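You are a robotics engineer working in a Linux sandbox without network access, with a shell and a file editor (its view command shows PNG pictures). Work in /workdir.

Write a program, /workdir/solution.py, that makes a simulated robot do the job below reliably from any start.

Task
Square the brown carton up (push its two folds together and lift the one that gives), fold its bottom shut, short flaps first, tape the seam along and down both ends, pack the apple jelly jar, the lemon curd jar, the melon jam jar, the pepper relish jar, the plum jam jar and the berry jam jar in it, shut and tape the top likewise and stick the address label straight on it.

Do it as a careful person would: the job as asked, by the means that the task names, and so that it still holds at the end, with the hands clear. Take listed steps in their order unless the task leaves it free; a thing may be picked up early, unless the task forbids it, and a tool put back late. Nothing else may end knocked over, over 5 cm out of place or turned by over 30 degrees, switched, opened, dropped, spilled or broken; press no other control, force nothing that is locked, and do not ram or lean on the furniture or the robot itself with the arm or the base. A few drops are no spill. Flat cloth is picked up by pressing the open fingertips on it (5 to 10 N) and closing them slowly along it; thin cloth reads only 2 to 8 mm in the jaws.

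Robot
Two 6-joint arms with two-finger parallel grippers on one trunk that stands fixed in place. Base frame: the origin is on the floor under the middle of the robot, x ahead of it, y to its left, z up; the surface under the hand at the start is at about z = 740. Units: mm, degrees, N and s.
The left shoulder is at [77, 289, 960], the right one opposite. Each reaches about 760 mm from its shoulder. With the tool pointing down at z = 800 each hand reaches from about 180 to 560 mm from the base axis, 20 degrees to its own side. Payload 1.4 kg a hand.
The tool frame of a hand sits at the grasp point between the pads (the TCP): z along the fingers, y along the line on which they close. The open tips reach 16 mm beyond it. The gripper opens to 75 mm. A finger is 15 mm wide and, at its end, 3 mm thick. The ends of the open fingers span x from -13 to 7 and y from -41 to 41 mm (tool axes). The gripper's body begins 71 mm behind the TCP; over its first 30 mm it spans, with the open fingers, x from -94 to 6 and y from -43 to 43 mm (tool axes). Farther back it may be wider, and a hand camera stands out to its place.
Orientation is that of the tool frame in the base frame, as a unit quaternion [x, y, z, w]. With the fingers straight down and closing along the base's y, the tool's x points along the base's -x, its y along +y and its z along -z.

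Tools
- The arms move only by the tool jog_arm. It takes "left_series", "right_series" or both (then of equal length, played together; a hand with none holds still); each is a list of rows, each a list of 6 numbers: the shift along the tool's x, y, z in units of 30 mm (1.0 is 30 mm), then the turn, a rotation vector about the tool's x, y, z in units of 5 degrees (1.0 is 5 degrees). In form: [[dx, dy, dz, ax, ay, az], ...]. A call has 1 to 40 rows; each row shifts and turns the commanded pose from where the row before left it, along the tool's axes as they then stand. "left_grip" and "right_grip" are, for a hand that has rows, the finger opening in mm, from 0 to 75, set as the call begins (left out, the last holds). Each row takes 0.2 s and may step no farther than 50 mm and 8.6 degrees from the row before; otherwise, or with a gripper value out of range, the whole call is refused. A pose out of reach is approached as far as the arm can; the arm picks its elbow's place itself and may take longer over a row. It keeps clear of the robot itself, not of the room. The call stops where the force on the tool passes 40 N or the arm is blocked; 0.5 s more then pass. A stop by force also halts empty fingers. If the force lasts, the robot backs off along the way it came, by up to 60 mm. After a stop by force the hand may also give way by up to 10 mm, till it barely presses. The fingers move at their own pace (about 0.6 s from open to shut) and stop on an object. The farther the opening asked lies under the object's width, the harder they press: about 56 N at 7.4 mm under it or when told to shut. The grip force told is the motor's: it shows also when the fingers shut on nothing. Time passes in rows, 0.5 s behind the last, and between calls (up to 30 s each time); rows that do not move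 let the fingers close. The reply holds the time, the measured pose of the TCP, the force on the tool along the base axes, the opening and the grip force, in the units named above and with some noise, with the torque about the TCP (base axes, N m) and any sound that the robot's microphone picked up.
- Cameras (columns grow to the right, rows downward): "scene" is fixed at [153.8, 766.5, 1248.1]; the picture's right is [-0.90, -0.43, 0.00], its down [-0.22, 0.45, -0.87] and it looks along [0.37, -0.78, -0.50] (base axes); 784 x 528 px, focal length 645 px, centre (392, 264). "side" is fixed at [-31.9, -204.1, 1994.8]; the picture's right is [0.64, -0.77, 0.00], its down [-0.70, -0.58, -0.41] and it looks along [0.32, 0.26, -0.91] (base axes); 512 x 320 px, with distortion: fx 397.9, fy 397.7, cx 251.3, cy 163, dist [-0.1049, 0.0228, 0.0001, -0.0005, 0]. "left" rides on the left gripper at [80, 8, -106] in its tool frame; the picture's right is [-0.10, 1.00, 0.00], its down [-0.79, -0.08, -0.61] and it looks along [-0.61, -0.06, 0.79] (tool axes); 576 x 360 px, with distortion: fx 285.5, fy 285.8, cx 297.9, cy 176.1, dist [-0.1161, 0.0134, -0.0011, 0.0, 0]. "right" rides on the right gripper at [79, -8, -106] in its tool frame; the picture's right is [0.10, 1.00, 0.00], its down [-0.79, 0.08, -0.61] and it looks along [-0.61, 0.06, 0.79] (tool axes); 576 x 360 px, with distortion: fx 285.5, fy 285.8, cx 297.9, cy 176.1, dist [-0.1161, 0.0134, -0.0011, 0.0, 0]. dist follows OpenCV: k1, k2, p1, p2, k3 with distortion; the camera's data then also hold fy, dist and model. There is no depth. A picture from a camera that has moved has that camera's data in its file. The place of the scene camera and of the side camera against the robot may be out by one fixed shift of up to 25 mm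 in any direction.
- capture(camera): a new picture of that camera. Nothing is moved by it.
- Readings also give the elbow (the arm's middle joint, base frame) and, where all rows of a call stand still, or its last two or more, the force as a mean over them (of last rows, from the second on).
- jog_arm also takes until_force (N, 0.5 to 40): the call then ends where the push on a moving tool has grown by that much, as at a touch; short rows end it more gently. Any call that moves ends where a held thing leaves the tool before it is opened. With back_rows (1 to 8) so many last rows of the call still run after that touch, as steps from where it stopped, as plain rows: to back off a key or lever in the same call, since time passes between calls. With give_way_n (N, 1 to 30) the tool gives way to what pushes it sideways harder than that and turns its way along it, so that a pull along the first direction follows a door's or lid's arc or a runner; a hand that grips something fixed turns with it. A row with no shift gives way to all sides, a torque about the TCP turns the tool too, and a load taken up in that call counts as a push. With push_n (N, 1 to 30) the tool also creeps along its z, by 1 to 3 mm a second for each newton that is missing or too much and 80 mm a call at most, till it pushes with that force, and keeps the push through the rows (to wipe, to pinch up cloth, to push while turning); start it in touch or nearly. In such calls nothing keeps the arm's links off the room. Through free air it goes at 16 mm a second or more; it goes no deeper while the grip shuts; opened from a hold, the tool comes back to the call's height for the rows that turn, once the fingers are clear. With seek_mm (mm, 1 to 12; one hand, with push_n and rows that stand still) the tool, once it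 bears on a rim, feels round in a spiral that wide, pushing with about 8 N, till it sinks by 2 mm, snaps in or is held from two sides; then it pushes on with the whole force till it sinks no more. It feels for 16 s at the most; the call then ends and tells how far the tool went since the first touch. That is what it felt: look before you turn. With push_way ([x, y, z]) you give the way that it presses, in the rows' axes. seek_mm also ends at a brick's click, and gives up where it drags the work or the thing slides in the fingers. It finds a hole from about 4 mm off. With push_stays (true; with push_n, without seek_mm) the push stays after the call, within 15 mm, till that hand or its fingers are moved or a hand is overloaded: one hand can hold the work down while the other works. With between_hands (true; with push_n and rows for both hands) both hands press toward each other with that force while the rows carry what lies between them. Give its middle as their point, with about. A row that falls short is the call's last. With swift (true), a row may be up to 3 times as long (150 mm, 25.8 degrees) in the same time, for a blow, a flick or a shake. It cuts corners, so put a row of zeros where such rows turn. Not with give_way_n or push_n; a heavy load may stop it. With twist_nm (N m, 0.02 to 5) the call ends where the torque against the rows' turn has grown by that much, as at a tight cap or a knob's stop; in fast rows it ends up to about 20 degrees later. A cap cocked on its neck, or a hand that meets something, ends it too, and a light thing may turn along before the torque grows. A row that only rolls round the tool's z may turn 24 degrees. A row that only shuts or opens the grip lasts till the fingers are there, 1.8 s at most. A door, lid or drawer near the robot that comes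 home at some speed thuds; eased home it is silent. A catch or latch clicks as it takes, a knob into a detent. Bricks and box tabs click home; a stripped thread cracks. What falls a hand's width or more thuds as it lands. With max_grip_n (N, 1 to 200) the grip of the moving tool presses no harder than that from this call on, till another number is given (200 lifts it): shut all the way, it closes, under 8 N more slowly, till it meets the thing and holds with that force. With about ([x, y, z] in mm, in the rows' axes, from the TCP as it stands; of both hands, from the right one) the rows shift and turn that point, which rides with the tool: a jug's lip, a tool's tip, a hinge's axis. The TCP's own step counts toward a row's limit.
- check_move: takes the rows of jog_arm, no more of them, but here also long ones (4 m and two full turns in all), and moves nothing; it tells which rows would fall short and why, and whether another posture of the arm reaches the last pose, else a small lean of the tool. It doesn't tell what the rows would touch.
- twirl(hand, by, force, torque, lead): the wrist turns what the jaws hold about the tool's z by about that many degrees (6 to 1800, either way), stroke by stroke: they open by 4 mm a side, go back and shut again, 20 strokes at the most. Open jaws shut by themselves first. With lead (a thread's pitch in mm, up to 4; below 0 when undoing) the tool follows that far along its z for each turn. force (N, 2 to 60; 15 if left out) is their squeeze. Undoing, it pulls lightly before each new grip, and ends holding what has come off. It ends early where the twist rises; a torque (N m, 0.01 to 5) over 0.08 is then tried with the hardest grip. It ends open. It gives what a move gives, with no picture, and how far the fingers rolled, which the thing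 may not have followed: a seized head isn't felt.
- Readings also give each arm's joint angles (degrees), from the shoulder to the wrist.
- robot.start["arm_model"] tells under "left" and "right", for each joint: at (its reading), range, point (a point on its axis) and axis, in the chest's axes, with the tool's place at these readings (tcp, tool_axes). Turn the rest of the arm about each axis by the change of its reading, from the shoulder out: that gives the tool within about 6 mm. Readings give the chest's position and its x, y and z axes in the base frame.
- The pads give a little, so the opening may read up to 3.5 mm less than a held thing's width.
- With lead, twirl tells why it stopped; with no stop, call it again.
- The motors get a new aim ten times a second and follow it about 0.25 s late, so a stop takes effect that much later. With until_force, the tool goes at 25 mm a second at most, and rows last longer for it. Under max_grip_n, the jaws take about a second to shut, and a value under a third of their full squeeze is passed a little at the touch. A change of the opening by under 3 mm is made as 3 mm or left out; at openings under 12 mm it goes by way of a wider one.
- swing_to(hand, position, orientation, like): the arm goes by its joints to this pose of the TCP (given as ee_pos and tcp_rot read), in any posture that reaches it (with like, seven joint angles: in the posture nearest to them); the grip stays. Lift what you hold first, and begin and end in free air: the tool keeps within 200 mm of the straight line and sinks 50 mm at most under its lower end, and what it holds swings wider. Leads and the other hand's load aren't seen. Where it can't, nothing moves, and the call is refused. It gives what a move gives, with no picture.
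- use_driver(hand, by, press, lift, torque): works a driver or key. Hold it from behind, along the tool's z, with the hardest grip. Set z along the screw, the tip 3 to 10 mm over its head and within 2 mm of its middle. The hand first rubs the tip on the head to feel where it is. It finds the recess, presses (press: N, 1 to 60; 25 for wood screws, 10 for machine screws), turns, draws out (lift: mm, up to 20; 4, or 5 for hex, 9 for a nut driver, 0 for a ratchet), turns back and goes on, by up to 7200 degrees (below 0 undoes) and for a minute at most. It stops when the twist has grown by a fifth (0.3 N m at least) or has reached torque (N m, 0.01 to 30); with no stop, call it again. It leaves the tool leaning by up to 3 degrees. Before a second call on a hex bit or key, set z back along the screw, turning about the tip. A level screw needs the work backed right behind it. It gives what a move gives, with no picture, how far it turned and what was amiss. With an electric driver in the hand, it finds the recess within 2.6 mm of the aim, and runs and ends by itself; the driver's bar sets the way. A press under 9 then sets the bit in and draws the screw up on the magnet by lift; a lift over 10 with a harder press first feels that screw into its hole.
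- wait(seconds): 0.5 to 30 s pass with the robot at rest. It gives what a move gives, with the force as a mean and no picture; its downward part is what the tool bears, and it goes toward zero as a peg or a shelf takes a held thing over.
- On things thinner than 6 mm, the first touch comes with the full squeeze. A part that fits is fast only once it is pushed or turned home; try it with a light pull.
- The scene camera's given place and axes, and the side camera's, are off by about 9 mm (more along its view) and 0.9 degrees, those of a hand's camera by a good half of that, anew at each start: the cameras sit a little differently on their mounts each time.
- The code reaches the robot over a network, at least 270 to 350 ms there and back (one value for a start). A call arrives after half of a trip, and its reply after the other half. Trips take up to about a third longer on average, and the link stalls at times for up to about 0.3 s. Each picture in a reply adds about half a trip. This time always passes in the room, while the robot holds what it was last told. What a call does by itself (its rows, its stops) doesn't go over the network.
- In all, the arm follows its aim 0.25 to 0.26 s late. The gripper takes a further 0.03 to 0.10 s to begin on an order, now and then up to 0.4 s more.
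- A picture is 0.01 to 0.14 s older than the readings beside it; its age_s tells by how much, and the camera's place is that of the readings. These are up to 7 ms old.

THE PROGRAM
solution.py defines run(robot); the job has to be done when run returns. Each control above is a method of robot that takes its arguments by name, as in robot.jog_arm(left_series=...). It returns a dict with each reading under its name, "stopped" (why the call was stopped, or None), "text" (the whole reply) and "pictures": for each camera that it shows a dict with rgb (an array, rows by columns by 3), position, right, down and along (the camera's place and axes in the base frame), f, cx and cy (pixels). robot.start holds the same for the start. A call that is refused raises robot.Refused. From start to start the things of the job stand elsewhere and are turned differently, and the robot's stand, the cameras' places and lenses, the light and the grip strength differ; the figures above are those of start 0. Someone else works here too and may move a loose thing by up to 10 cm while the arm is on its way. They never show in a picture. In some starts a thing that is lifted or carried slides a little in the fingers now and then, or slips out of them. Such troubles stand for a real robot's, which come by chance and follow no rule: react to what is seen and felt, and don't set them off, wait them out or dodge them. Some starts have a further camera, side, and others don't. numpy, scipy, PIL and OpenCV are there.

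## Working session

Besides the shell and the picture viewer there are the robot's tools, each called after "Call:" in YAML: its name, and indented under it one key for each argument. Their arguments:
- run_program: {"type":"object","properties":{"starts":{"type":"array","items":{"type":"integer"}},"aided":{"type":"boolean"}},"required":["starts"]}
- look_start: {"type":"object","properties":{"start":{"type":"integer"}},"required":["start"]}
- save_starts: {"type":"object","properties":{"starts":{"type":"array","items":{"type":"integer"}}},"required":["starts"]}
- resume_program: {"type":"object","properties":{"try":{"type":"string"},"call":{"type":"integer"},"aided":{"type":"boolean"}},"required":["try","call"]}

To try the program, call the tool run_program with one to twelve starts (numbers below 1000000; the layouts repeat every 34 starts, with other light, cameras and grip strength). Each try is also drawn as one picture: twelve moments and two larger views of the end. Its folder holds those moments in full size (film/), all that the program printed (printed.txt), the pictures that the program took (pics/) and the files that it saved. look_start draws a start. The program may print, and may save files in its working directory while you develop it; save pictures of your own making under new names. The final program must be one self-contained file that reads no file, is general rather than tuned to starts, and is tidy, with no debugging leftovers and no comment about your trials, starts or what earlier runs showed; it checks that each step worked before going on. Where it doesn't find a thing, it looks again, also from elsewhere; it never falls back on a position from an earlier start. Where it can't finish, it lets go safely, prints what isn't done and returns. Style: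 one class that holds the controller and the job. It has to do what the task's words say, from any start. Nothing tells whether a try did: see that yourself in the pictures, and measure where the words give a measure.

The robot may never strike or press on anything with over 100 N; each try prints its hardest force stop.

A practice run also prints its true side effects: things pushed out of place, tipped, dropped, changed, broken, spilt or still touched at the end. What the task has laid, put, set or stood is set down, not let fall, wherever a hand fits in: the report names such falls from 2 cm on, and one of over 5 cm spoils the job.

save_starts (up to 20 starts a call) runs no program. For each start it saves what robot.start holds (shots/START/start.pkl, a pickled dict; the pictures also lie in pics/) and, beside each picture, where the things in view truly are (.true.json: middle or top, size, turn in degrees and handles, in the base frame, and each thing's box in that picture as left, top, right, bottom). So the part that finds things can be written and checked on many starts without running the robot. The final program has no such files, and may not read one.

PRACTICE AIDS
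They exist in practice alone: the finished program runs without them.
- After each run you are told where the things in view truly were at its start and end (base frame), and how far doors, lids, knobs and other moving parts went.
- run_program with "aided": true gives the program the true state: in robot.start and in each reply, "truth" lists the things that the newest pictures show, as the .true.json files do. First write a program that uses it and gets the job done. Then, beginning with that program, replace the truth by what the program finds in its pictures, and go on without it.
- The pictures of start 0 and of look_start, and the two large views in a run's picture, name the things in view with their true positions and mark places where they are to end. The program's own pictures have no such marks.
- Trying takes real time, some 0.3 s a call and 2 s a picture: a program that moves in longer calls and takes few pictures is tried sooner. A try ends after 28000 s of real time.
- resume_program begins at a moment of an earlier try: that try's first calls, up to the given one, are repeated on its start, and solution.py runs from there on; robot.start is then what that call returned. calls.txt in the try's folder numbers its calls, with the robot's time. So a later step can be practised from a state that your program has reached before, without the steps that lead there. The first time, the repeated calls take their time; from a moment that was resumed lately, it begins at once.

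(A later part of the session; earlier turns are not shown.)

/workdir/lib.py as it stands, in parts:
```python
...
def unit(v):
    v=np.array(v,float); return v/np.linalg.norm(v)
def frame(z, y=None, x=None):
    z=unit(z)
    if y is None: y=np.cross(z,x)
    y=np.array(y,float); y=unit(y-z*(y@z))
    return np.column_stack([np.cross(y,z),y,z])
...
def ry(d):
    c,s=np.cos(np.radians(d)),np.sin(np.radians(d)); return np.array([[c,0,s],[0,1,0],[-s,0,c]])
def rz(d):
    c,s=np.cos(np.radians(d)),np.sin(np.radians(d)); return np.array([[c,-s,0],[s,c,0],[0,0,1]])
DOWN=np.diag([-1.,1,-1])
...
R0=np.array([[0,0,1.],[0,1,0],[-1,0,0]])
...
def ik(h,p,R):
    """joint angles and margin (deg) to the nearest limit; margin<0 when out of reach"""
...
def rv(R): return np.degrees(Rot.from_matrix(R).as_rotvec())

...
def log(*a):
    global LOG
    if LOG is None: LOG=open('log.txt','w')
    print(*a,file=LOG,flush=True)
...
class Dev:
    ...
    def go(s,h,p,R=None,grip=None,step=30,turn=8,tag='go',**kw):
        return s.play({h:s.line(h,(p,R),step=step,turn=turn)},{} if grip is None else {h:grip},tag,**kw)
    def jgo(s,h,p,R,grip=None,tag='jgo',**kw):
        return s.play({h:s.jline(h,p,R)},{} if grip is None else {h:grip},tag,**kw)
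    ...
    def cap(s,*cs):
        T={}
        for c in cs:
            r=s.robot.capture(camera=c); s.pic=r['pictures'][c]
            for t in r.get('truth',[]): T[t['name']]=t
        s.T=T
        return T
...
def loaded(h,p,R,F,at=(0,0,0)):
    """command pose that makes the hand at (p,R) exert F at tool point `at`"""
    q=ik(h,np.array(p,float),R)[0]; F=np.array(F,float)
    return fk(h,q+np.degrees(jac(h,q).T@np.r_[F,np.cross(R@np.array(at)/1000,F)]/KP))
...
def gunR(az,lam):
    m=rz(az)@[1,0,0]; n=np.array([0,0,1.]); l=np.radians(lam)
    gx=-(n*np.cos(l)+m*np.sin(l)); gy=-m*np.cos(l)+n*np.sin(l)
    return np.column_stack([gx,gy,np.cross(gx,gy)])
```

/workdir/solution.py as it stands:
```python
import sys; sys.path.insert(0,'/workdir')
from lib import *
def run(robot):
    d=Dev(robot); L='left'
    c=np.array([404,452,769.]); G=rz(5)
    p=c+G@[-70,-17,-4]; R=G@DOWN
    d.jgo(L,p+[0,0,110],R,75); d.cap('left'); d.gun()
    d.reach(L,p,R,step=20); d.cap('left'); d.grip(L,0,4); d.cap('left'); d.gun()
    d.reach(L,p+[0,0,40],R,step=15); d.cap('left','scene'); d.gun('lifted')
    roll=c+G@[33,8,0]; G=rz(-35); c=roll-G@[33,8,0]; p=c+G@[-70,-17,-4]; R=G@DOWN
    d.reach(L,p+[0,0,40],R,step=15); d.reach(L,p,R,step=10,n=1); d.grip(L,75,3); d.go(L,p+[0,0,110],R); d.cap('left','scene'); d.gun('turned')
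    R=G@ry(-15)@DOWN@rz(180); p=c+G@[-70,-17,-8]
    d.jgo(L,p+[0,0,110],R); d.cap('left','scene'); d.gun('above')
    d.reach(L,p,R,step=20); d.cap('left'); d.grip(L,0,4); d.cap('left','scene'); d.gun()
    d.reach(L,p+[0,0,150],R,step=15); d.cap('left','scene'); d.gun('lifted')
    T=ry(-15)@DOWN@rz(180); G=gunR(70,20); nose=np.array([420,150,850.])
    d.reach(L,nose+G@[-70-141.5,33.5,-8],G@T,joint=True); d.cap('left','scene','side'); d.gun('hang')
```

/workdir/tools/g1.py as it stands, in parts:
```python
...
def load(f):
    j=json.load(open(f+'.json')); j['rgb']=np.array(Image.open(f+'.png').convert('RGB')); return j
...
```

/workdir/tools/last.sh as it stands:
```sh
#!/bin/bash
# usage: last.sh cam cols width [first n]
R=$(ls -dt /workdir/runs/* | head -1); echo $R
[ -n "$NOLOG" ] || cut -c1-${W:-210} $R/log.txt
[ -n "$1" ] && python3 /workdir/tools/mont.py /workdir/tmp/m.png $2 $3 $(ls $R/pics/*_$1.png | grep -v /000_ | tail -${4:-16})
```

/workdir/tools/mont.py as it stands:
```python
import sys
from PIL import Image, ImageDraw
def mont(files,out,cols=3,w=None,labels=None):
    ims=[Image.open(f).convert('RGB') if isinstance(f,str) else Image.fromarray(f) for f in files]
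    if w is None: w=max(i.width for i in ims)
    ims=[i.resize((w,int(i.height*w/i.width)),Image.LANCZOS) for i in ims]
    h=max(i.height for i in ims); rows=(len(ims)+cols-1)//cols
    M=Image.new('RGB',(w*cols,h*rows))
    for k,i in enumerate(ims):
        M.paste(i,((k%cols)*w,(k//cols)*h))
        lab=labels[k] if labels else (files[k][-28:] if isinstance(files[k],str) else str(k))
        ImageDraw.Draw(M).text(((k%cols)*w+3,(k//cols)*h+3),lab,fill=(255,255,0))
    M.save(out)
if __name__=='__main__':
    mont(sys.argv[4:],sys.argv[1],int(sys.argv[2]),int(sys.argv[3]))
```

View /workdir/tmp/m.png

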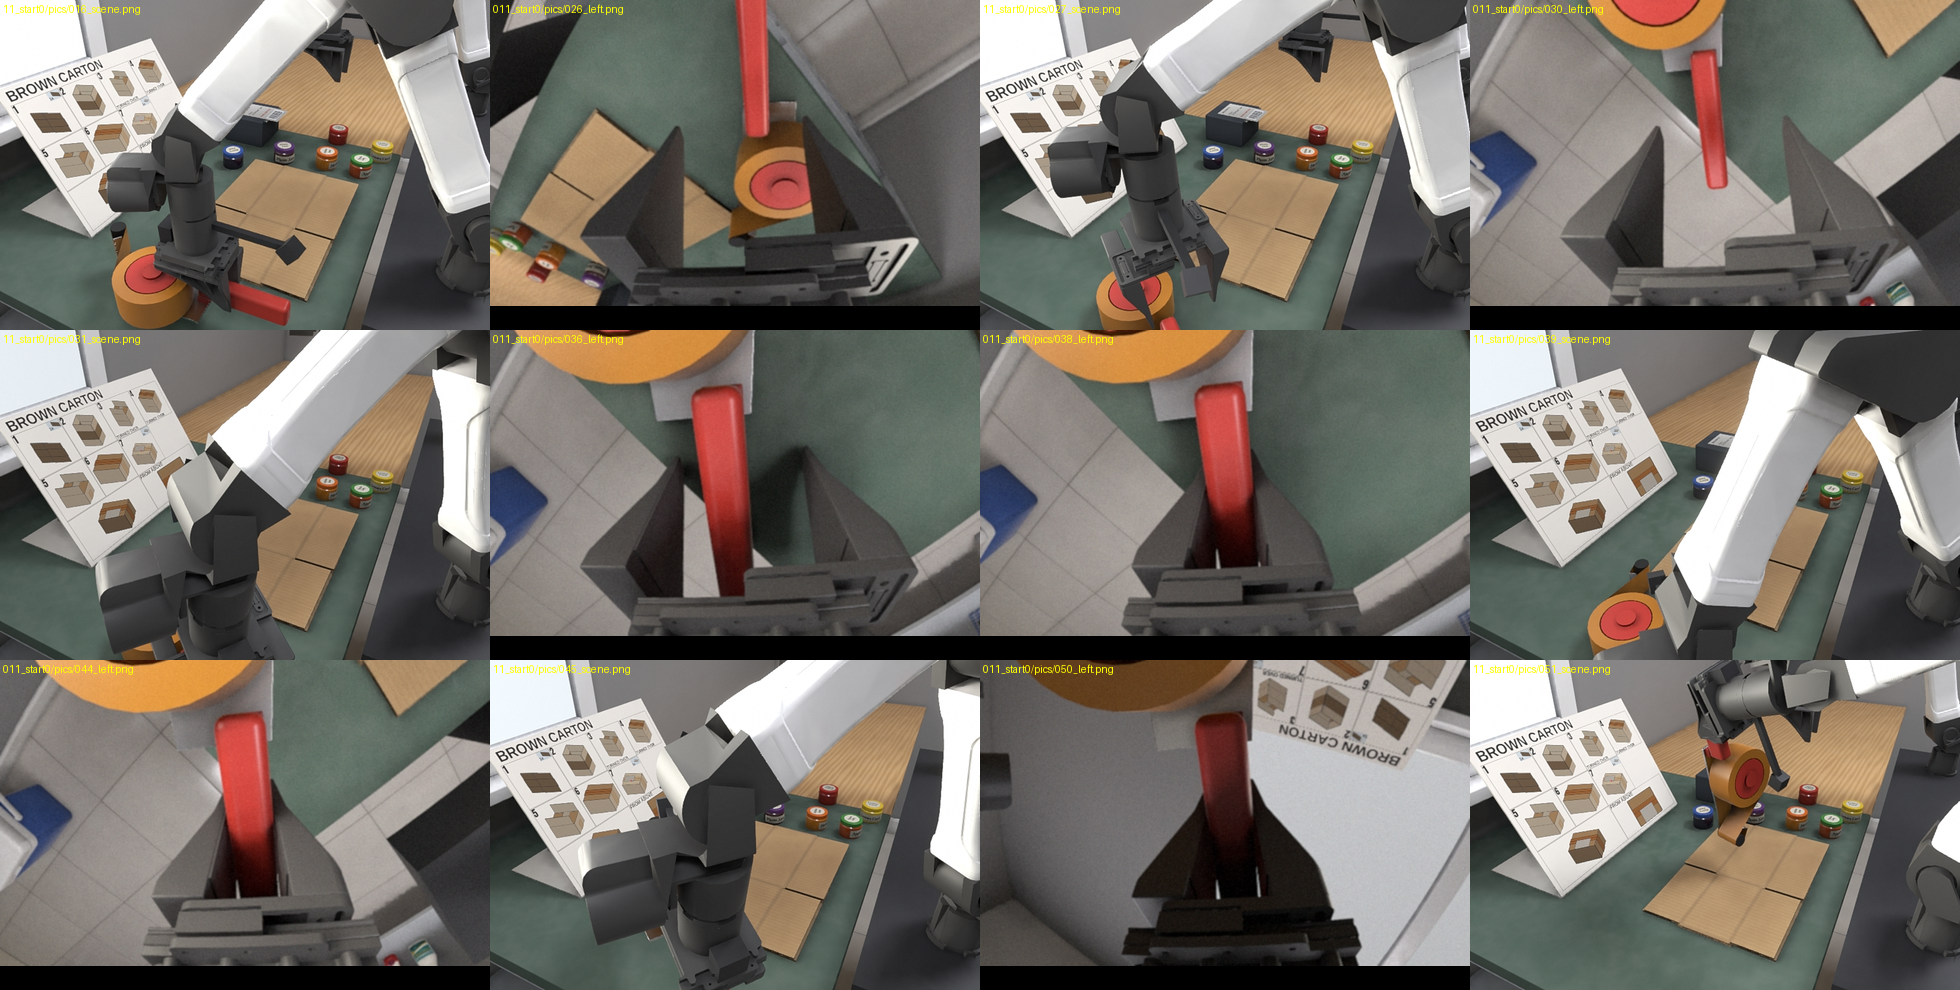

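```bash
cd /workdir; cat >> lib.py <<'E'
import glob,os
_play=Dev.play; _init=Dev.__init__; HIST=[]
def _play2(s,*a,**k):
    o=_play(s,*a,**k); HIST.append((s.r['clock'],s.r['left_ee_pos'],s.r['right_ee_pos'],dict(s.cmd))); pickle.dump(HIST,open('cmds.pkl','wb')); return o
def _init2(s,robot):
    _init(s,robot)
    if s.r['clock']>0:
        for f in sorted(glob.glob('/workdir/runs/*/cmds.pkl'))[::-1]:
            for t,a,b,c in pickle.load(open(f,'rb')):
                if abs(t-s.r['clock'])<.06 and np.allclose(a,s.r['left_ee_pos'],atol=.5) and np.allclose(b,s.r['right_ee_pos'],atol=.5):
                    s.cmd=c; log('resumed from',f,t); return
        log('NO CMD FOUND')
Dev.play=_play2; Dev.__init__=_init2
CAMP={'left':np.array([80,8,-106.]),'right':np.array([79,-8,-106.])}
CAMA={'left':unit([-.61,-.06,.79]),'right':unit([-.61,.06,.79])}
def lookpose(h,target,d,dist,n=24):
    """best hand pose whose camera looks along d at target from dist"""
    d=unit(d); B=frame(CAMA[h],[0,1,0]); best=None
    for a in np.arange(0,360,360/n):
        R=frame(d,np.cross(d,[.3,.2,.9]))@rz(a)@B.T; p=np.array(target)-d*dist-R@CAMP[h]; q,m=ik(h,p,R)
        if best is None or m>best[0]: best=(m,p,R)
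    return best
E
cat >> solution.py <<'E'
    d.go(L,nose+G@[-70-141.5,33.5,-8]+[0,0,1],G@T)
E
python3 - <<'E'
import sys; sys.path.insert(0,'/workdir')
from lib import *
for d in ([.3,1,-.3],[.8,.6,-.2],[-.5,1,-.3],[0,1,0],[-.8,.5,-.1]):
    m,p,R=lookpose('right',[420,150,860],d,170); print(d,m,p,R[:,2],R[:,0])
E
```

```text
[0.3, 1, -0.3] 43.4745535981851 [411.4 114.5 869.3] [ 0.7  0.5 -0.5] [ 0.4 -0.9 -0.2]
[0.8, 0.6, -0.2] 43.96902102992757 [389.1 129.6 866.9] [ 0.2  0.9 -0.3] [-1.   0.2 -0. ]
[-0.5, 1, -0.3] 34.95972670078459 [437.6 117.7 868. ] [ 0.1  0.8 -0.6] [ 0.7 -0.5 -0.5]
[0, 1, 0] 46.49207519336517 [421.5 112.4 858.3] [ 0.4  0.8 -0.4] [ 0.5 -0.6 -0.6]
[-0.8, 0.5, -0.1] 7.93987423340225 [452.9 132.1 863.7] [-0.3  0.9 -0.1] [ 0.9  0.3 -0. ]
```

```bash
cd /workdir; cat > tmp/add.py <<'E'
    def pose(nose,az,lam):
        G=gunR(az,lam); return np.array(nose,float)+G@[-70-141.5,33.5,-8],G@T
    NOSE=T.T@-np.array([-70-141.5,33.5,-8])
    d.reach(L,*pose([430,100,850],100,0),n=1)
    for v in ([.85,.5,-.1],[0.1,1,-.1]):
        m,p,R=lookpose('right',[430,100,865],v,215); d.jgo('right',p,R,75); d.cap('right')
    m,p,R=lookpose('right',[380,100,760],[.4,1,-.5],260); d.jgo('right',p,R,75)
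    d.reach(L,*pose([380,80,790],90,25),n=1); d.cap('right','scene'); d.gun()
    for y,F in ((80,3),(80,8),(110,8),(150,8),(200,8)):
        d.go(L,*loaded(L,*pose([380,y,762],90,25),[0,0,-F],NOSE),step=8); d.cap('right','scene'); d.gun(y); log('nose',d.tip(L,NOSE),d.r[L+'_ft_torque'])
    d.go(L,*pose([380,210,820],90,25),step=8); d.cap('right','scene'); d.gun(); log('nose',d.tip(L,NOSE),d.r[L+'_ft_torque'])
E
cat tmp/add.py >> solution.py
```

```text
(no output)
```

Call:
run_program:
  starts: [0]
  aided: true

```text
start 0: the program ran to its end; ended at 101 s after 73 calls; force stops 0; side effects: parcel gun is still touched; picture: runs/012_start0/film.png
truly, at the start (base frame, mm): brown carton middle [380.0, 230.0, 742.0], turned -90.0 degrees; apple jelly jar middle [265.0, -85.0, 761.0], turned -99.0 degrees; brown carton inside top [335.0, 230.0, 818.0], turned -90.0 degrees; lemon curd jar middle [234.0, -181.0, 761.0], turned -174.0 degrees; melon jam jar middle [347.0, -85.0, 761.0], turned -81.0 degrees; pepper relish jar middle [356.0, -225.0, 761.0], turned -9.0 degrees; plum jam jar middle [450.0, -66.0, 761.0], turned -143.0 degrees; berry jam jar middle [552.0, 11.0, 761.0], turned 52.0 degrees; address label middle [550.0, -160.0, 815.0], turned -90.0 degrees; brown carton back bottom flap middle [291.0, 80.0, 751.0], turned to 0.0 degrees (shut 90.0, open 0.0); brown carton back wall middle [380.0, 80.0, 751.0], turned to 178.0 degrees (shut 90.0, open 0.0); brown carton right bottom flap middle [295.0, 50.0, 744.0], turned to -0.0 degrees (shut 90.0, open 0.0); brown carton right wall middle [380.0, 50.0, 744.0], turned to 2.0 degrees (shut 90.0, open 0.0); brown carton front bottom flap middle [291.0, 230.0, 742.0],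 turned to 0.0 degrees (shut 90.0, open 0.0); brown carton back top flap middle [469.0, 80.0, 751.0], turned to 0.0 degrees (shut 90.0, open 0.0); brown carton left bottom flap middle [295.0, 260.0, 748.0], turned to 0.0 degrees (shut 90.0, open 0.0)
truly, at the end (base frame, mm): brown carton middle [380.0, 230.0, 742.0], turned -90.0 degrees; apple jelly jar middle [265.0, -85.0, 761.0], turned -99.0 degrees; brown carton inside top [335.0, 230.0, 818.0], turned -90.0 degrees; lemon curd jar middle [234.0, -181.0, 761.0], turned -174.0 degrees; melon jam jar middle [347.0, -85.0, 761.0], turned -81.0 degrees; pepper relish jar middle [356.0, -225.0, 761.0], turned -9.0 degrees; plum jam jar middle [450.0, -66.0, 761.0], turned -143.0 degrees; berry jam jar middle [552.0, 11.0, 761.0], turned 52.0 degrees; address label middle [550.0, -160.0, 815.0], turned -90.0 degrees; red tape gun middle [369.0, 231.0, 921.0], turned -86.0 degrees; brown carton right wall middle [380.0, 50.0, 744.0], turned to 2.0 degrees (shut 90.0, open 0.0); brown carton back wall middle [380.0, 80.0, 751.0], turned to 178.0 degrees (shut 90.0, open 0.0); brown carton right bottom flap middle [295.0, 50.0, 744.0], turned to 0.0 degrees (shut 90.0, open 0.0); brown carton back bottom flap middle [291.0, 80.0, 751.0], turned to 0.0 degrees (shut 90.0, open 0.0); brown carton right top flap middle [465.0, 50.0, 744.0], turned to 0.0 degrees (shut 90.0, open 0.0); brown carton back top flap middle [469.0, 80.0, 751.0], turned to 0.0 degrees (shut 90.0, open 0.0)
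truly, parts that move: brown carton back bottom flap turns from 90 (shut) to 0 (open) degrees: 0 at the start, 0 to 0 on the way, 0 at the end; brown carton back wall turns from 90 (shut) to 0 (open) degrees: 178 at the start, 178 to 178 on the way, 178 at the end; brown carton right bottom flap turns from 90 (shut) to 0 (open) degrees: -0 at the start, -0 to -0 on the way, 0 at the end; brown carton right wall turns from 90 (shut) to 0 (open) degrees: 2 at the start, 2 to 2 on the way, 2 at the end; brown carton front bottom flap turns from 90 (shut) to 0 (open) degrees: 0 at the start, 0 to 0 on the way, 0 at the end; brown carton back top flap turns from 90 (shut) to 0 (open) degrees: 0 at the start, 0 to 0 on the way, 0 at the end; brown carton left bottom flap turns from 90 (shut) to 0 (open) degrees: 0 at the start, 0 to 0 on the way, 0 at the end; brown carton left wall turns from 90 (shut) to 0 (open) degrees: 2 at the start, 2 to 2 on the way, 2 at the end
```

```bash
cd /workdir; W=190 tools/last.sh right 3 660 9| grep -v "^reach" | tail -24
```

```text
jgo t=69.4 r tip=[365.8  60.2 852.9] Fm=[ 1.9  3.4 -0.4] F=[ 1.   1.7 -0.4] op=74.9
jgo t=73.1 r tip=[432.7  17.  863.1] Fm=[ 6.3  8.3 -7.1] F=[-1.5 -4.2  1.8] op=74.9
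jgo t=75.2 r tip=[385.5  24.4 834.7] Fm=[-13.4 -13.7  12.4] F=[ 0.1 -1.4  1. ] op=74.9
   !! None ['right hand out of reach, approached as far as the arm can: row 3 (row 3: the arm would meet the other arm; short by 11.0 mm and 3.0 degrees)']
   err [ 2.   8.6 -2. ] [0.3 0.1 2.2]
  G  {'name': 'red tape gun', 'centre': [395.0, 113.0, 930.0], 'size': [307.0, 125.0, 58.0], 'yaw': -66.0, 'tilt': 97, 'foot_top_z': [762.0, 1098.0], 'handles': [[379.0, 162.0, 1010.0]]}
go t=82.1 l tip=[406.8 141.7 974. ] Fm=[ 1.2 -0.8 -3.4] F=[1.1 0.7 6.2] op=21.8
  G 80 {'name': 'red tape gun', 'centre': [397.0, 106.0, 914.0], 'size': [307.0, 125.0, 58.0], 'yaw': -65.0, 'tilt': 98, 'foot_top_z': [746.0, 1082.0], 'handles': [[380.0, 156.0, 993.0]]}
nose [386.   83.1 769. ] [-0.04, 0.07, -0.01]
go t=85.5 l tip=[405.7 141.5 971.9] Fm=[-2.9  1.3 -7.1] F=[-0.6  2.1 10.7] op=21.8
  G 80 {'name': 'red tape gun', 'centre': [397.0, 106.0, 914.0], 'size': [307.0, 125.0, 58.0], 'yaw': -65.0, 'tilt': 98, 'foot_top_z': [746.0, 1082.0], 'handles': [[380.0, 156.0, 993.0]]}
nose [383.9  84.1 766.6] [-0.32, 0.25, -0.01]
go t=88.2 l tip=[403.6 161.1 970.1] Fm=[-1.9  2.5 -8.2] F=[ 1.8 -3.3  6.2] op=21.8
  G 110 {'name': 'red tape gun', 'centre': [393.0, 121.0, 914.0], 'size': [307.0, 125.0, 58.0], 'yaw': -68.0, 'tilt': 98, 'foot_top_z': [746.0, 1082.0], 'handles': [[377.0, 174.0, 991.0]]}
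nose [380.4  97.7 766.8] [-0.66, -0.23, 0.08]
go t=91.3 l tip=[404.7 202.  971. ] Fm=[-10.3   4.5  -4.6] F=[ 1.6 -3.9  6.9] op=21.8
  G 150 {'name': 'red tape gun', 'centre': [393.0, 160.0, 914.0], 'size': [307.0, 125.0, 58.0], 'yaw': -69.0, 'tilt': 98, 'foot_top_z': [747.0, 1082.0], 'handles': [[378.0, 214.0, 991.0]]}
nose [381.9 137.4 768. ] [-0.64, -0.15, 0.07]
go t=94.5 l tip=[405.9 255.9 971. ] Fm=[-15.6   4.6  -2.2] F=[ 2.5 -2.4  6.5] op=21.8
  G 200 {'name': 'red tape gun', 'centre': [394.0, 212.0, 914.0], 'size': [307.0, 125.0, 58.0], 'yaw': -68.0, 'tilt': 98, 'foot_top_z': [746.0, 1082.0], 'handles': [[379.0, 266.0, 991.0]]}
nose [384.5 193.6 767. ] [-0.58, -0.27, 0.06]
go t=99.7 l tip=[390.6 270.3 980.8] Fm=[-10.7   0.6   9.4] F=[ 1.  -1.7 -7.8] op=21.8
  G  {'name': 'red tape gun', 'centre': [369.0, 231.0, 921.0], 'size': [307.0, 125.0, 58.0], 'yaw': -86.0, 'tilt': 89, 'foot_top_z': [755.0, 1087.0], 'handles': [[365.0, 281.0, 1002.0]]}
nose [340.5 217.1 779.3] [0.23, -0.12, 0.06]
```

View /workdir/tmp/m.png

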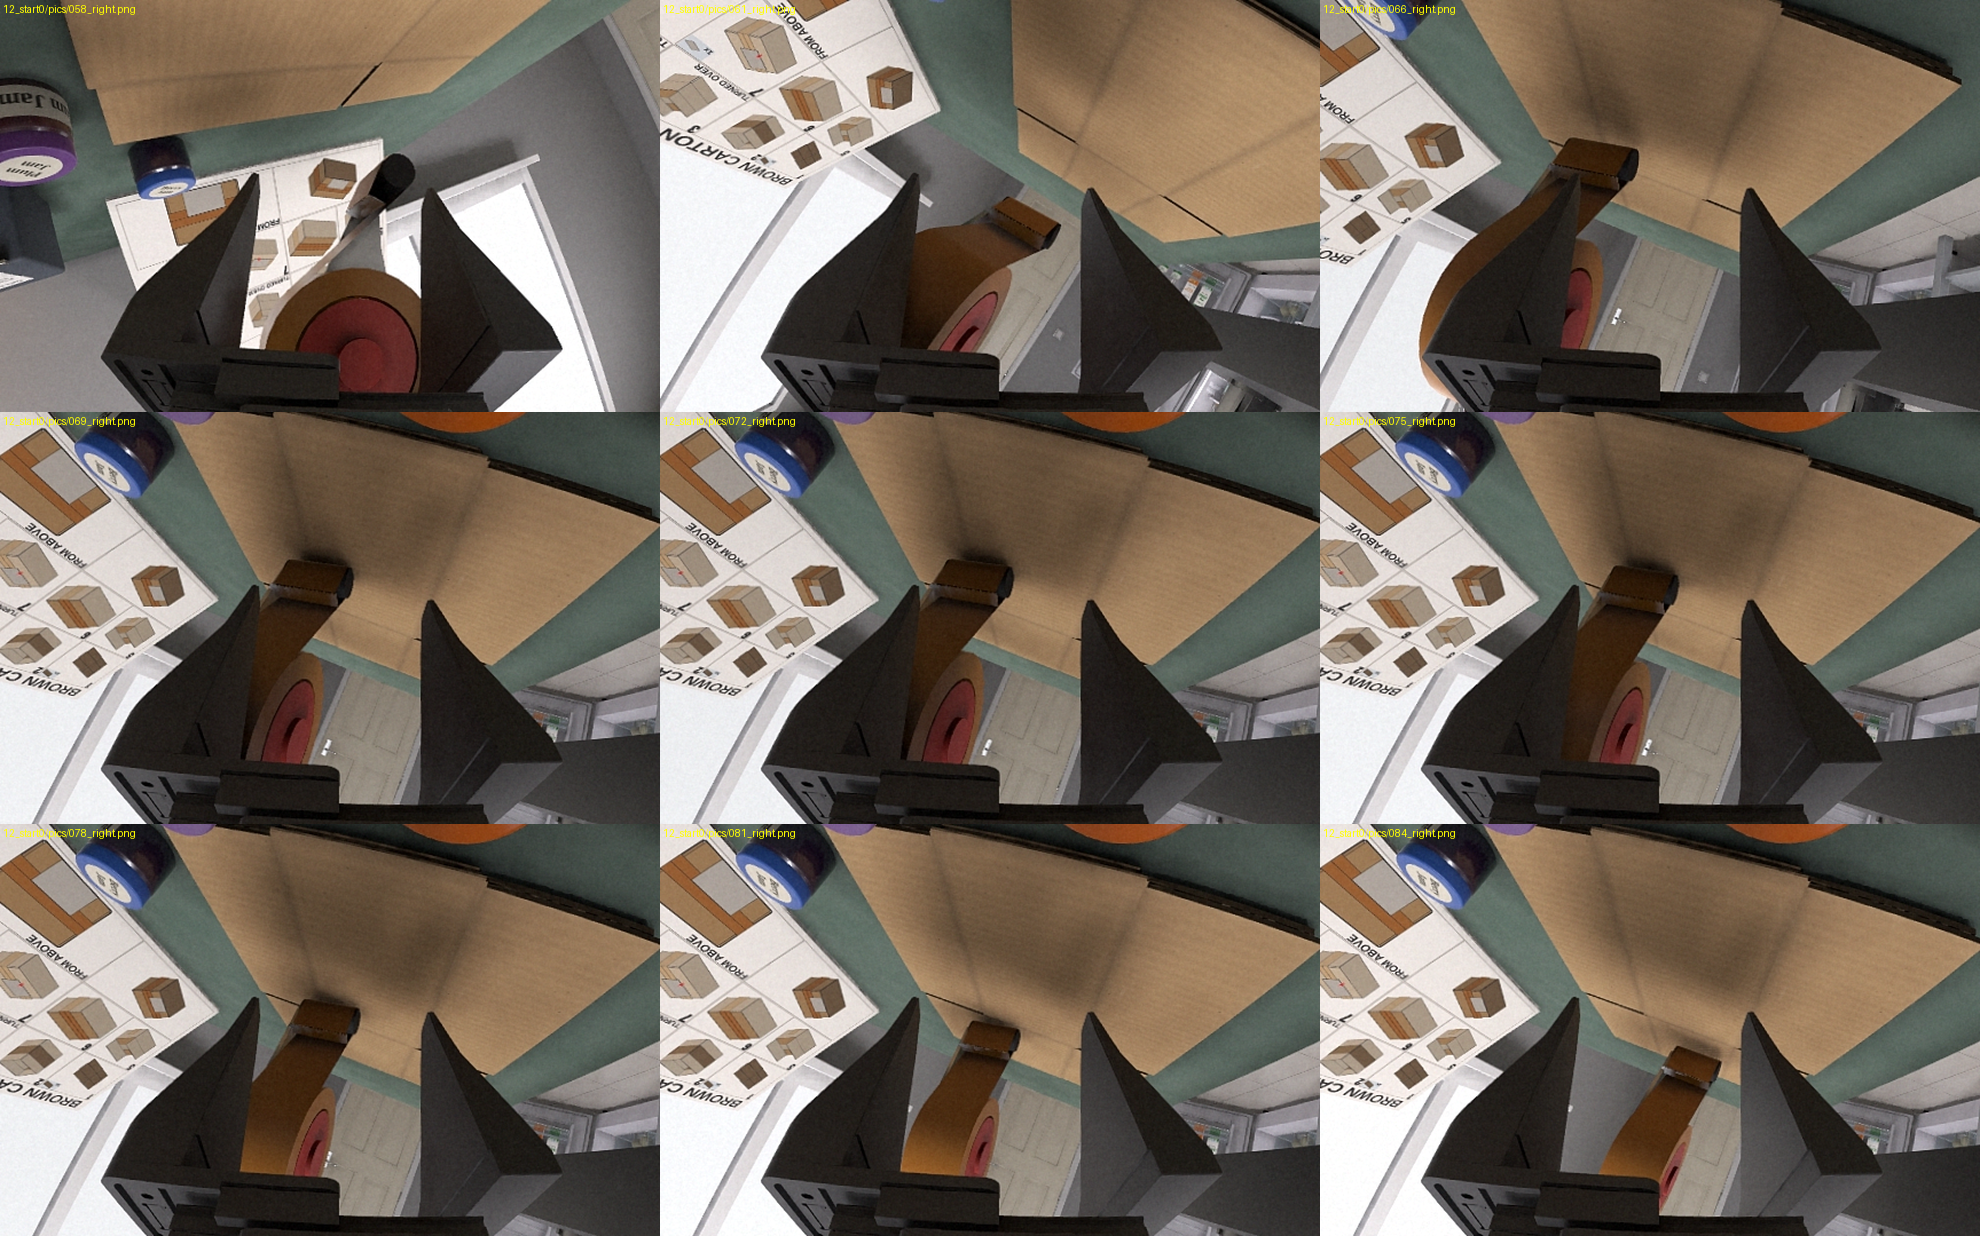

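```bash
cd /workdir; NOLOG=1 tools/last.sh scene 2 780 4; python3 - <<'E'
import cv2
a=cv2.imread('/workdir/runs/012_start0/pics/058_right.png')[110:280,250:420]; b=cv2.imread('/workdir/runs/012_start0/pics/069_right.png')[90:260,170:340];c=cv2.imread('/workdir/runs/012_start0/pics/060_right.png')
import numpy as np,glob
c=cv2.imread(sorted(glob.glob('/workdir/runs/012_start0/pics/*_right.png'))[2])[120:290,220:390]
o=np.hstack([cv2.resize(((x/255.)**.55*255).astype(np.uint8),None,fx=3.6,fy=3.6,interpolation=cv2.INTER_CUBIC)[::-1,::-1] for x in (a,c,b)]); cv2.imwrite('/workdir/tmp/m2.png',o)
E
```

```text
/workdir/runs/012_start0[ WARN:0@0.035] global loadsave.cpp:275 findDecoder imread_('/workdir/runs/012_start0/pics/060_right.png'): can't open/read file: check file path/integrity
```

View /workdir/tmp/m.png

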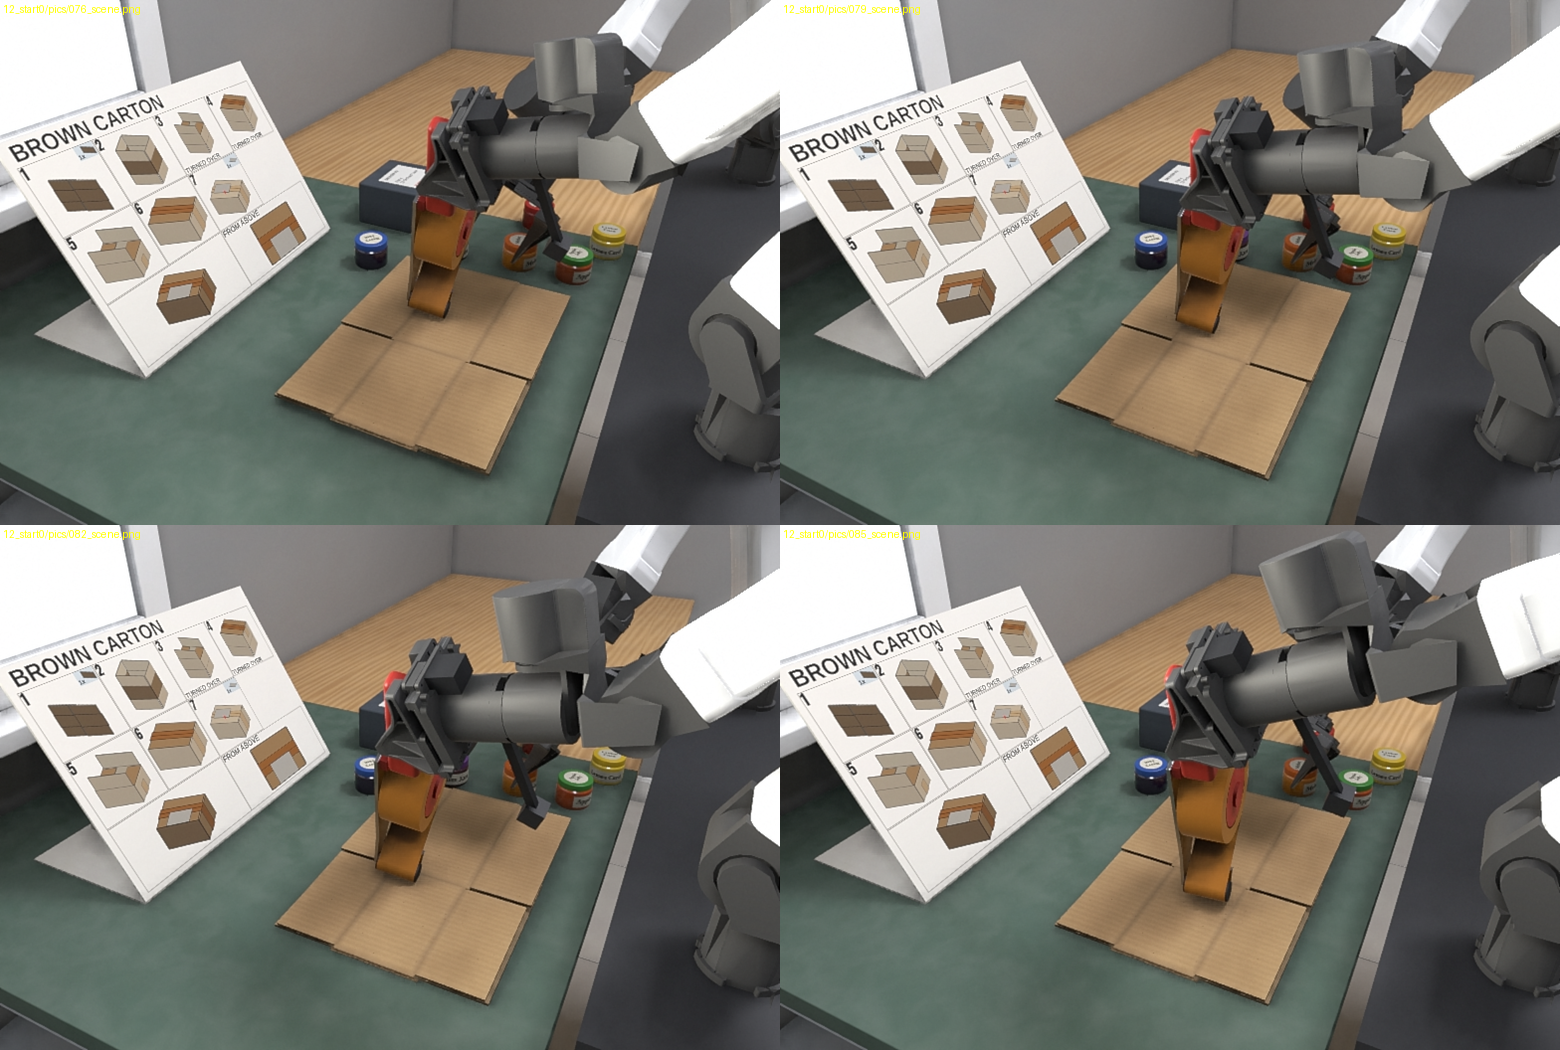

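View /workdir/tmp/m2.png

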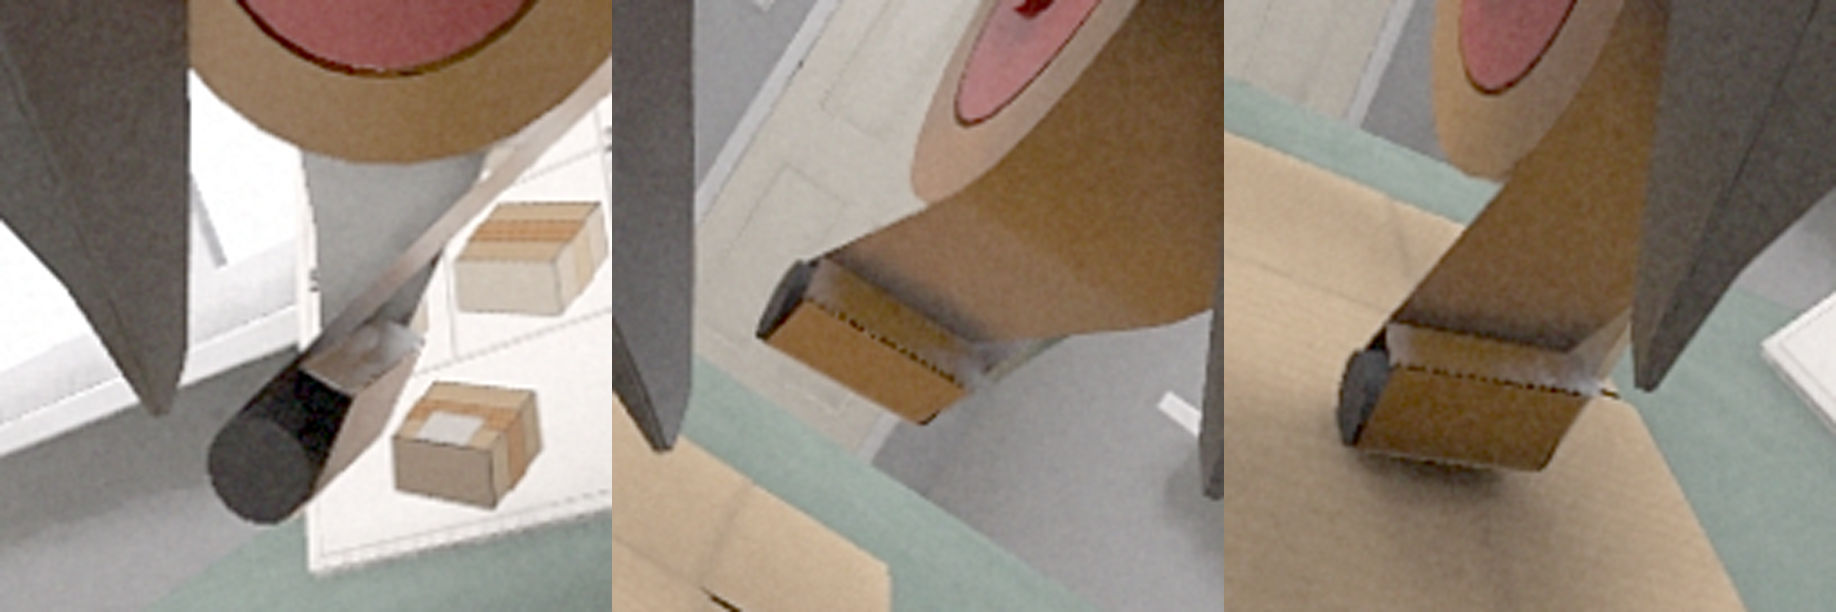

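```bash
cd /workdir; sed -n 48,56p runs/012_start0/calls.txt; cat >> lib.py <<'E'
from scipy.optimize import least_squares
def gun_true(T,R0):
    t=T['red tape gun']; c=np.array(t['centre']); hd=np.array(t['handles'][0])-c
    def res(w):
        R=Rot.from_rotvec(w).as_matrix()@R0; a=np.radians(t['yaw'])
        return np.r_[R@[-93.8,-16.9,0]-hd,(np.degrees(np.arccos(R[2,2]))-t['tilt'])*1.5,(R[1,0]*np.cos(a)-R[0,0]*np.sin(a))*100,w]
    R=Rot.from_rotvec(least_squares(res,np.zeros(3)).x).as_matrix()@R0
    return c+R@[141.5,-50.5,0],R
E
cat > solution.py <<'E'
import sys; sys.path.insert(0,'/workdir')
from lib import *
def run(robot):
    d=Dev(robot); L='left'
    S=dict(T=ry(-15)@DOWN@rz(180)); S['N']=S['T'].T@-np.array([-70-141.5,33.5,-8])
    def pose(nose,az,lam):
        R=gunR(az,lam)@S['T']; return np.array(nose,float)-R@S['N'],R
    def look(tag,set=False):
        d.cap('scene'); p,R=d.pose(L); n,G=gun_true(d.T,R@S['T'].T)
        log(tag,'true nose',n,'read',d.tip(L,S['N']),'gz',G[:,2]*57,'rot',rv(G@S['T']@R.T),'F',d.F(L))
        if set: S['T']=G.T@R; S['N']=R.T@(n-p)
    d.reach(L,*pose([440,40,800],75,45),n=1); look('a',True)
    d.reach(L,*pose([440,40,775],75,45),n=1); look('b',True)
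    m=rz(75)@[1,0,0]; o=np.array([440,40,763.])
    for s,F,lam in ((0,5,45),(0,15,45),(40,15,45),(80,15,45),(120,10,20),(160,10,0)):
        d.go(L,*loaded(L,*pose(o+m*s,75,lam),[0,0,-F],S['N']),step=8,turn=3); look((s,F))
    d.go(L,*pose(o+m*170+[0,0,50],75,0),step=8); look('up')
E
```

```text
48 69.8 s capture
49 73.1 s jog_arm
50 73.5 s capture
51 75.2 s jog_arm
52 77.2 s jog_arm
53 78.5 s jog_arm
54 78.9 s capture
55 79.4 s capture
56 82.1 s jog_arm
```

```bash
cd /workdir; sed -n 38,48p runs/012_start0/calls.txt; python3 -c "
import pickle
print([h[0] for h in pickle.load(open('runs/012_start0/cmds.pkl','rb'))])"
```

```text
38 57.6 s jog_arm
39 58.9 s jog_arm
40 60.2 s jog_arm
41 60.5 s capture
42 61.1 s capture
43 61.7 s capture
44 63.2 s jog_arm
45 65.3 s jog_arm
46 66.6 s jog_arm
47 69.4 s jog_arm
48 69.8 s capture
[3.1, 5.9, 7.2, 8.4, 11.1, 13.5, 14.8, 16.1, 19.4, 20.7, 22.0, 24.1, 25.3, 27.2, 28.9, 35.6, 39.0, 40.3, 41.6, 44.2, 48.6, 49.9, 51.1, 57.6, 58.9, 60.2, 63.2, 65.3, 66.6, 69.4, 73.1, 75.2, 77.2, 78.5, 82.1, 85.5, 88.2, 91.3, 94.5, 99.7]
```

Call:
resume_program:
  try: "012_start0"
  call: 44
  aided: true

```text
start 0: the program ran to its end; ended at 94 s after 20 calls; force stops 0; side effects: parcel gun is still touched; picture: runs/013_start0/film.png
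truly, at the start (base frame, mm): brown carton middle [380.0, 230.0, 742.0], turned -90.0 degrees; apple jelly jar middle [265.0, -85.0, 761.0], turned -99.0 degrees; brown carton inside top [335.0, 230.0, 818.0], turned -90.0 degrees; lemon curd jar middle [234.0, -181.0, 761.0], turned -174.0 degrees; melon jam jar middle [347.0, -85.0, 761.0], turned -81.0 degrees; pepper relish jar middle [356.0, -225.0, 761.0], turned -9.0 degrees; plum jam jar middle [450.0, -66.0, 761.0], turned -143.0 degrees; berry jam jar middle [552.0, 11.0, 761.0], turned 52.0 degrees; address label middle [550.0, -160.0, 815.0], turned -90.0 degrees; brown carton back bottom flap middle [291.0, 80.0, 751.0], turned to 0.0 degrees (shut 90.0, open 0.0); brown carton back wall middle [380.0, 80.0, 751.0], turned to 178.0 degrees (shut 90.0, open 0.0); brown carton right bottom flap middle [295.0, 50.0, 744.0], turned to -0.0 degrees (shut 90.0, open 0.0); brown carton right wall middle [380.0, 50.0, 744.0], turned to 2.0 degrees (shut 90.0, open 0.0); brown carton front bottom flap middle [291.0, 230.0, 742.0], turned to 0.0 degrees (shut 90.0, open 0.0); brown carton back top flap middle [469.0, 80.0, 751.0], turned to 0.0 degrees (shut 90.0, open 0.0); brown carton left bottom flap middle [295.0, 260.0, 748.0], turned to 0.0 degrees (shut 90.0, open 0.0)
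truly, at the end (base frame, mm): brown carton middle [380.0, 230.0, 742.0], turned -90.0 degrees; apple jelly jar middle [265.0, -85.0, 761.0], turned -99.0 degrees; brown carton inside top [335.0, 230.0, 819.0], turned -90.0 degrees; lemon curd jar middle [234.0, -181.0, 761.0], turned -174.0 degrees; melon jam jar middle [347.0, -85.0, 761.0], turned -81.0 degrees; pepper relish jar middle [356.0, -225.0, 761.0], turned -9.0 degrees; plum jam jar middle [450.0, -66.0, 761.0], turned -143.0 degrees; berry jam jar middle [552.0, 11.0, 761.0], turned 52.0 degrees; address label middle [550.0, -160.0, 815.0], turned -90.0 degrees; red tape gun middle [440.0, 157.0, 906.0], turned 155.0 degrees; brown carton back top flap middle [469.0, 80.0, 751.0], turned to 0.5 degrees (shut 90.0, open 0.0); brown carton front top flap middle [469.0, 230.0, 742.0], turned to -0.0 degrees (shut 90.0, open 0.0); brown carton left top flap middle [465.0, 260.0, 748.0], turned to 0.4 degrees (shut 90.0, open 0.0); brown carton back wall middle [380.0, 80.0, 751.0], turned to 178.0 degrees (shut 90.0, open 0.0); brown carton right top flap middle [465.0, 50.0, 744.0], turned to -0.1 degrees (shut 90.0, open 0.0); brown carton left wall middle [380.0, 260.0, 748.0], turned to 2.0 degrees (shut 90.0, open 0.0)
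truly, parts that move: brown carton back bottom flap turns from 90 (shut) to 0 (open) degrees: 0 at the start, 0 to 0 on the way, 0 at the end; brown carton back wall turns from 90 (shut) to 0 (open) degrees: 178 at the start, 178 to 178 on the way, 178 at the end; brown carton right bottom flap turns from 90 (shut) to 0 (open) degrees: -0 at the start, -0 to -0 on the way, -0 at the end; brown carton right wall turns from 90 (shut) to 0 (open) degrees: 2 at the start, 2 to 2 on the way, 2 at the end; brown carton front bottom flap turns from 90 (shut) to 0 (open) degrees: 0 at the start, 0 to 0 on the way, 0 at the end; brown carton back top flap turns from 90 (shut) to 0 (open) degrees: 0 at the start, 0 to 0.5 on the way, 0.5 at the end; brown carton left bottom flap turns from 90 (shut) to 0 (open) degrees: 0 at the start, 0 to 0 on the way, 0 at the end; brown carton left wall turns from 90 (shut) to 0 (open) degrees: 2 at the start, 2 to 2 on the way, 2 at the end
```

```bash
cd /workdir; W=190 tools/last.sh scene 3 660 6| grep -v "^reach\|^go" | tail -24
```

```text
/workdir/runs/013_start0
resumed from /workdir/runs/012_start0/cmds.pkl 63.2
   err [-1.4  3.4 -6.2] [0.6 0.9 0.8]
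a true nose [448.3  53.2 785.8] read [437.4  44.5 793.3] gz [-55.7  11.9  -0. ] rot [ 0.8 -1.3  2.2] F [ 0.1  0.2 -1.4]
   err [ -2.8   1.5 -11.1] [1.4 1.8 0.1]
b true nose [432.2  45.7 762.5] read [431.6  45.6 762.6] gz [-55.   14.8   2. ] rot [-0.2 -0.1 -0.2] F [-0.2  0.6 -0.6]
(0, 5) true nose [434.   42.4 761.9] read [433.6  44.5 758.5] gz [-54.9  15.1   0.9] rot [-0.4 -0.4 -0.3] F [0.6 1.  6. ]
(0, 15) true nose [434.1  42.3 761.3] read [430.3  47.9 751.2] gz [-55.1  14.7   1. ] rot [-1.4 -1.  -0.2] F [ 0.3  0.9 14.9]
(40, 15) true nose [427.3  59.  761.9] read [424.3  72.5 748.8] gz [-54.7  15.7   2. ] rot [-3.1 -0.9  0.1] F [-1.2 -3.5 12.4]
(80, 15) true nose [421.8  86.1 763.8] read [419.9 101.5 749.6] gz [-54.4  16.7   3.9] rot [-3.9 -1.2 -0.6] F [-1.4 -3.8 11.6]
(120, 10) true nose [431.2 102.6 763.2] read [428.4 113.9 757. ] gz [-53.7  19.1   2. ] rot [-1.9 -1.4 -0.5] F [-0.6  0.3  8. ]
(160, 10) true nose [473.3 169.5 763.8] read [473.7 164.3 761.4] gz [-54.3  17.3   0.2] rot [ 2.1 -0.1 -0.6] F [-0.5  0.2  9.2]
up true nose [436.3 213.9 767. ] read [443.5 219.6 770.2] gz [-53.2  18.3   8.9] rot [ 0.3  1.6 -4.1] F [-0.4 -0.2 -7.2]
```

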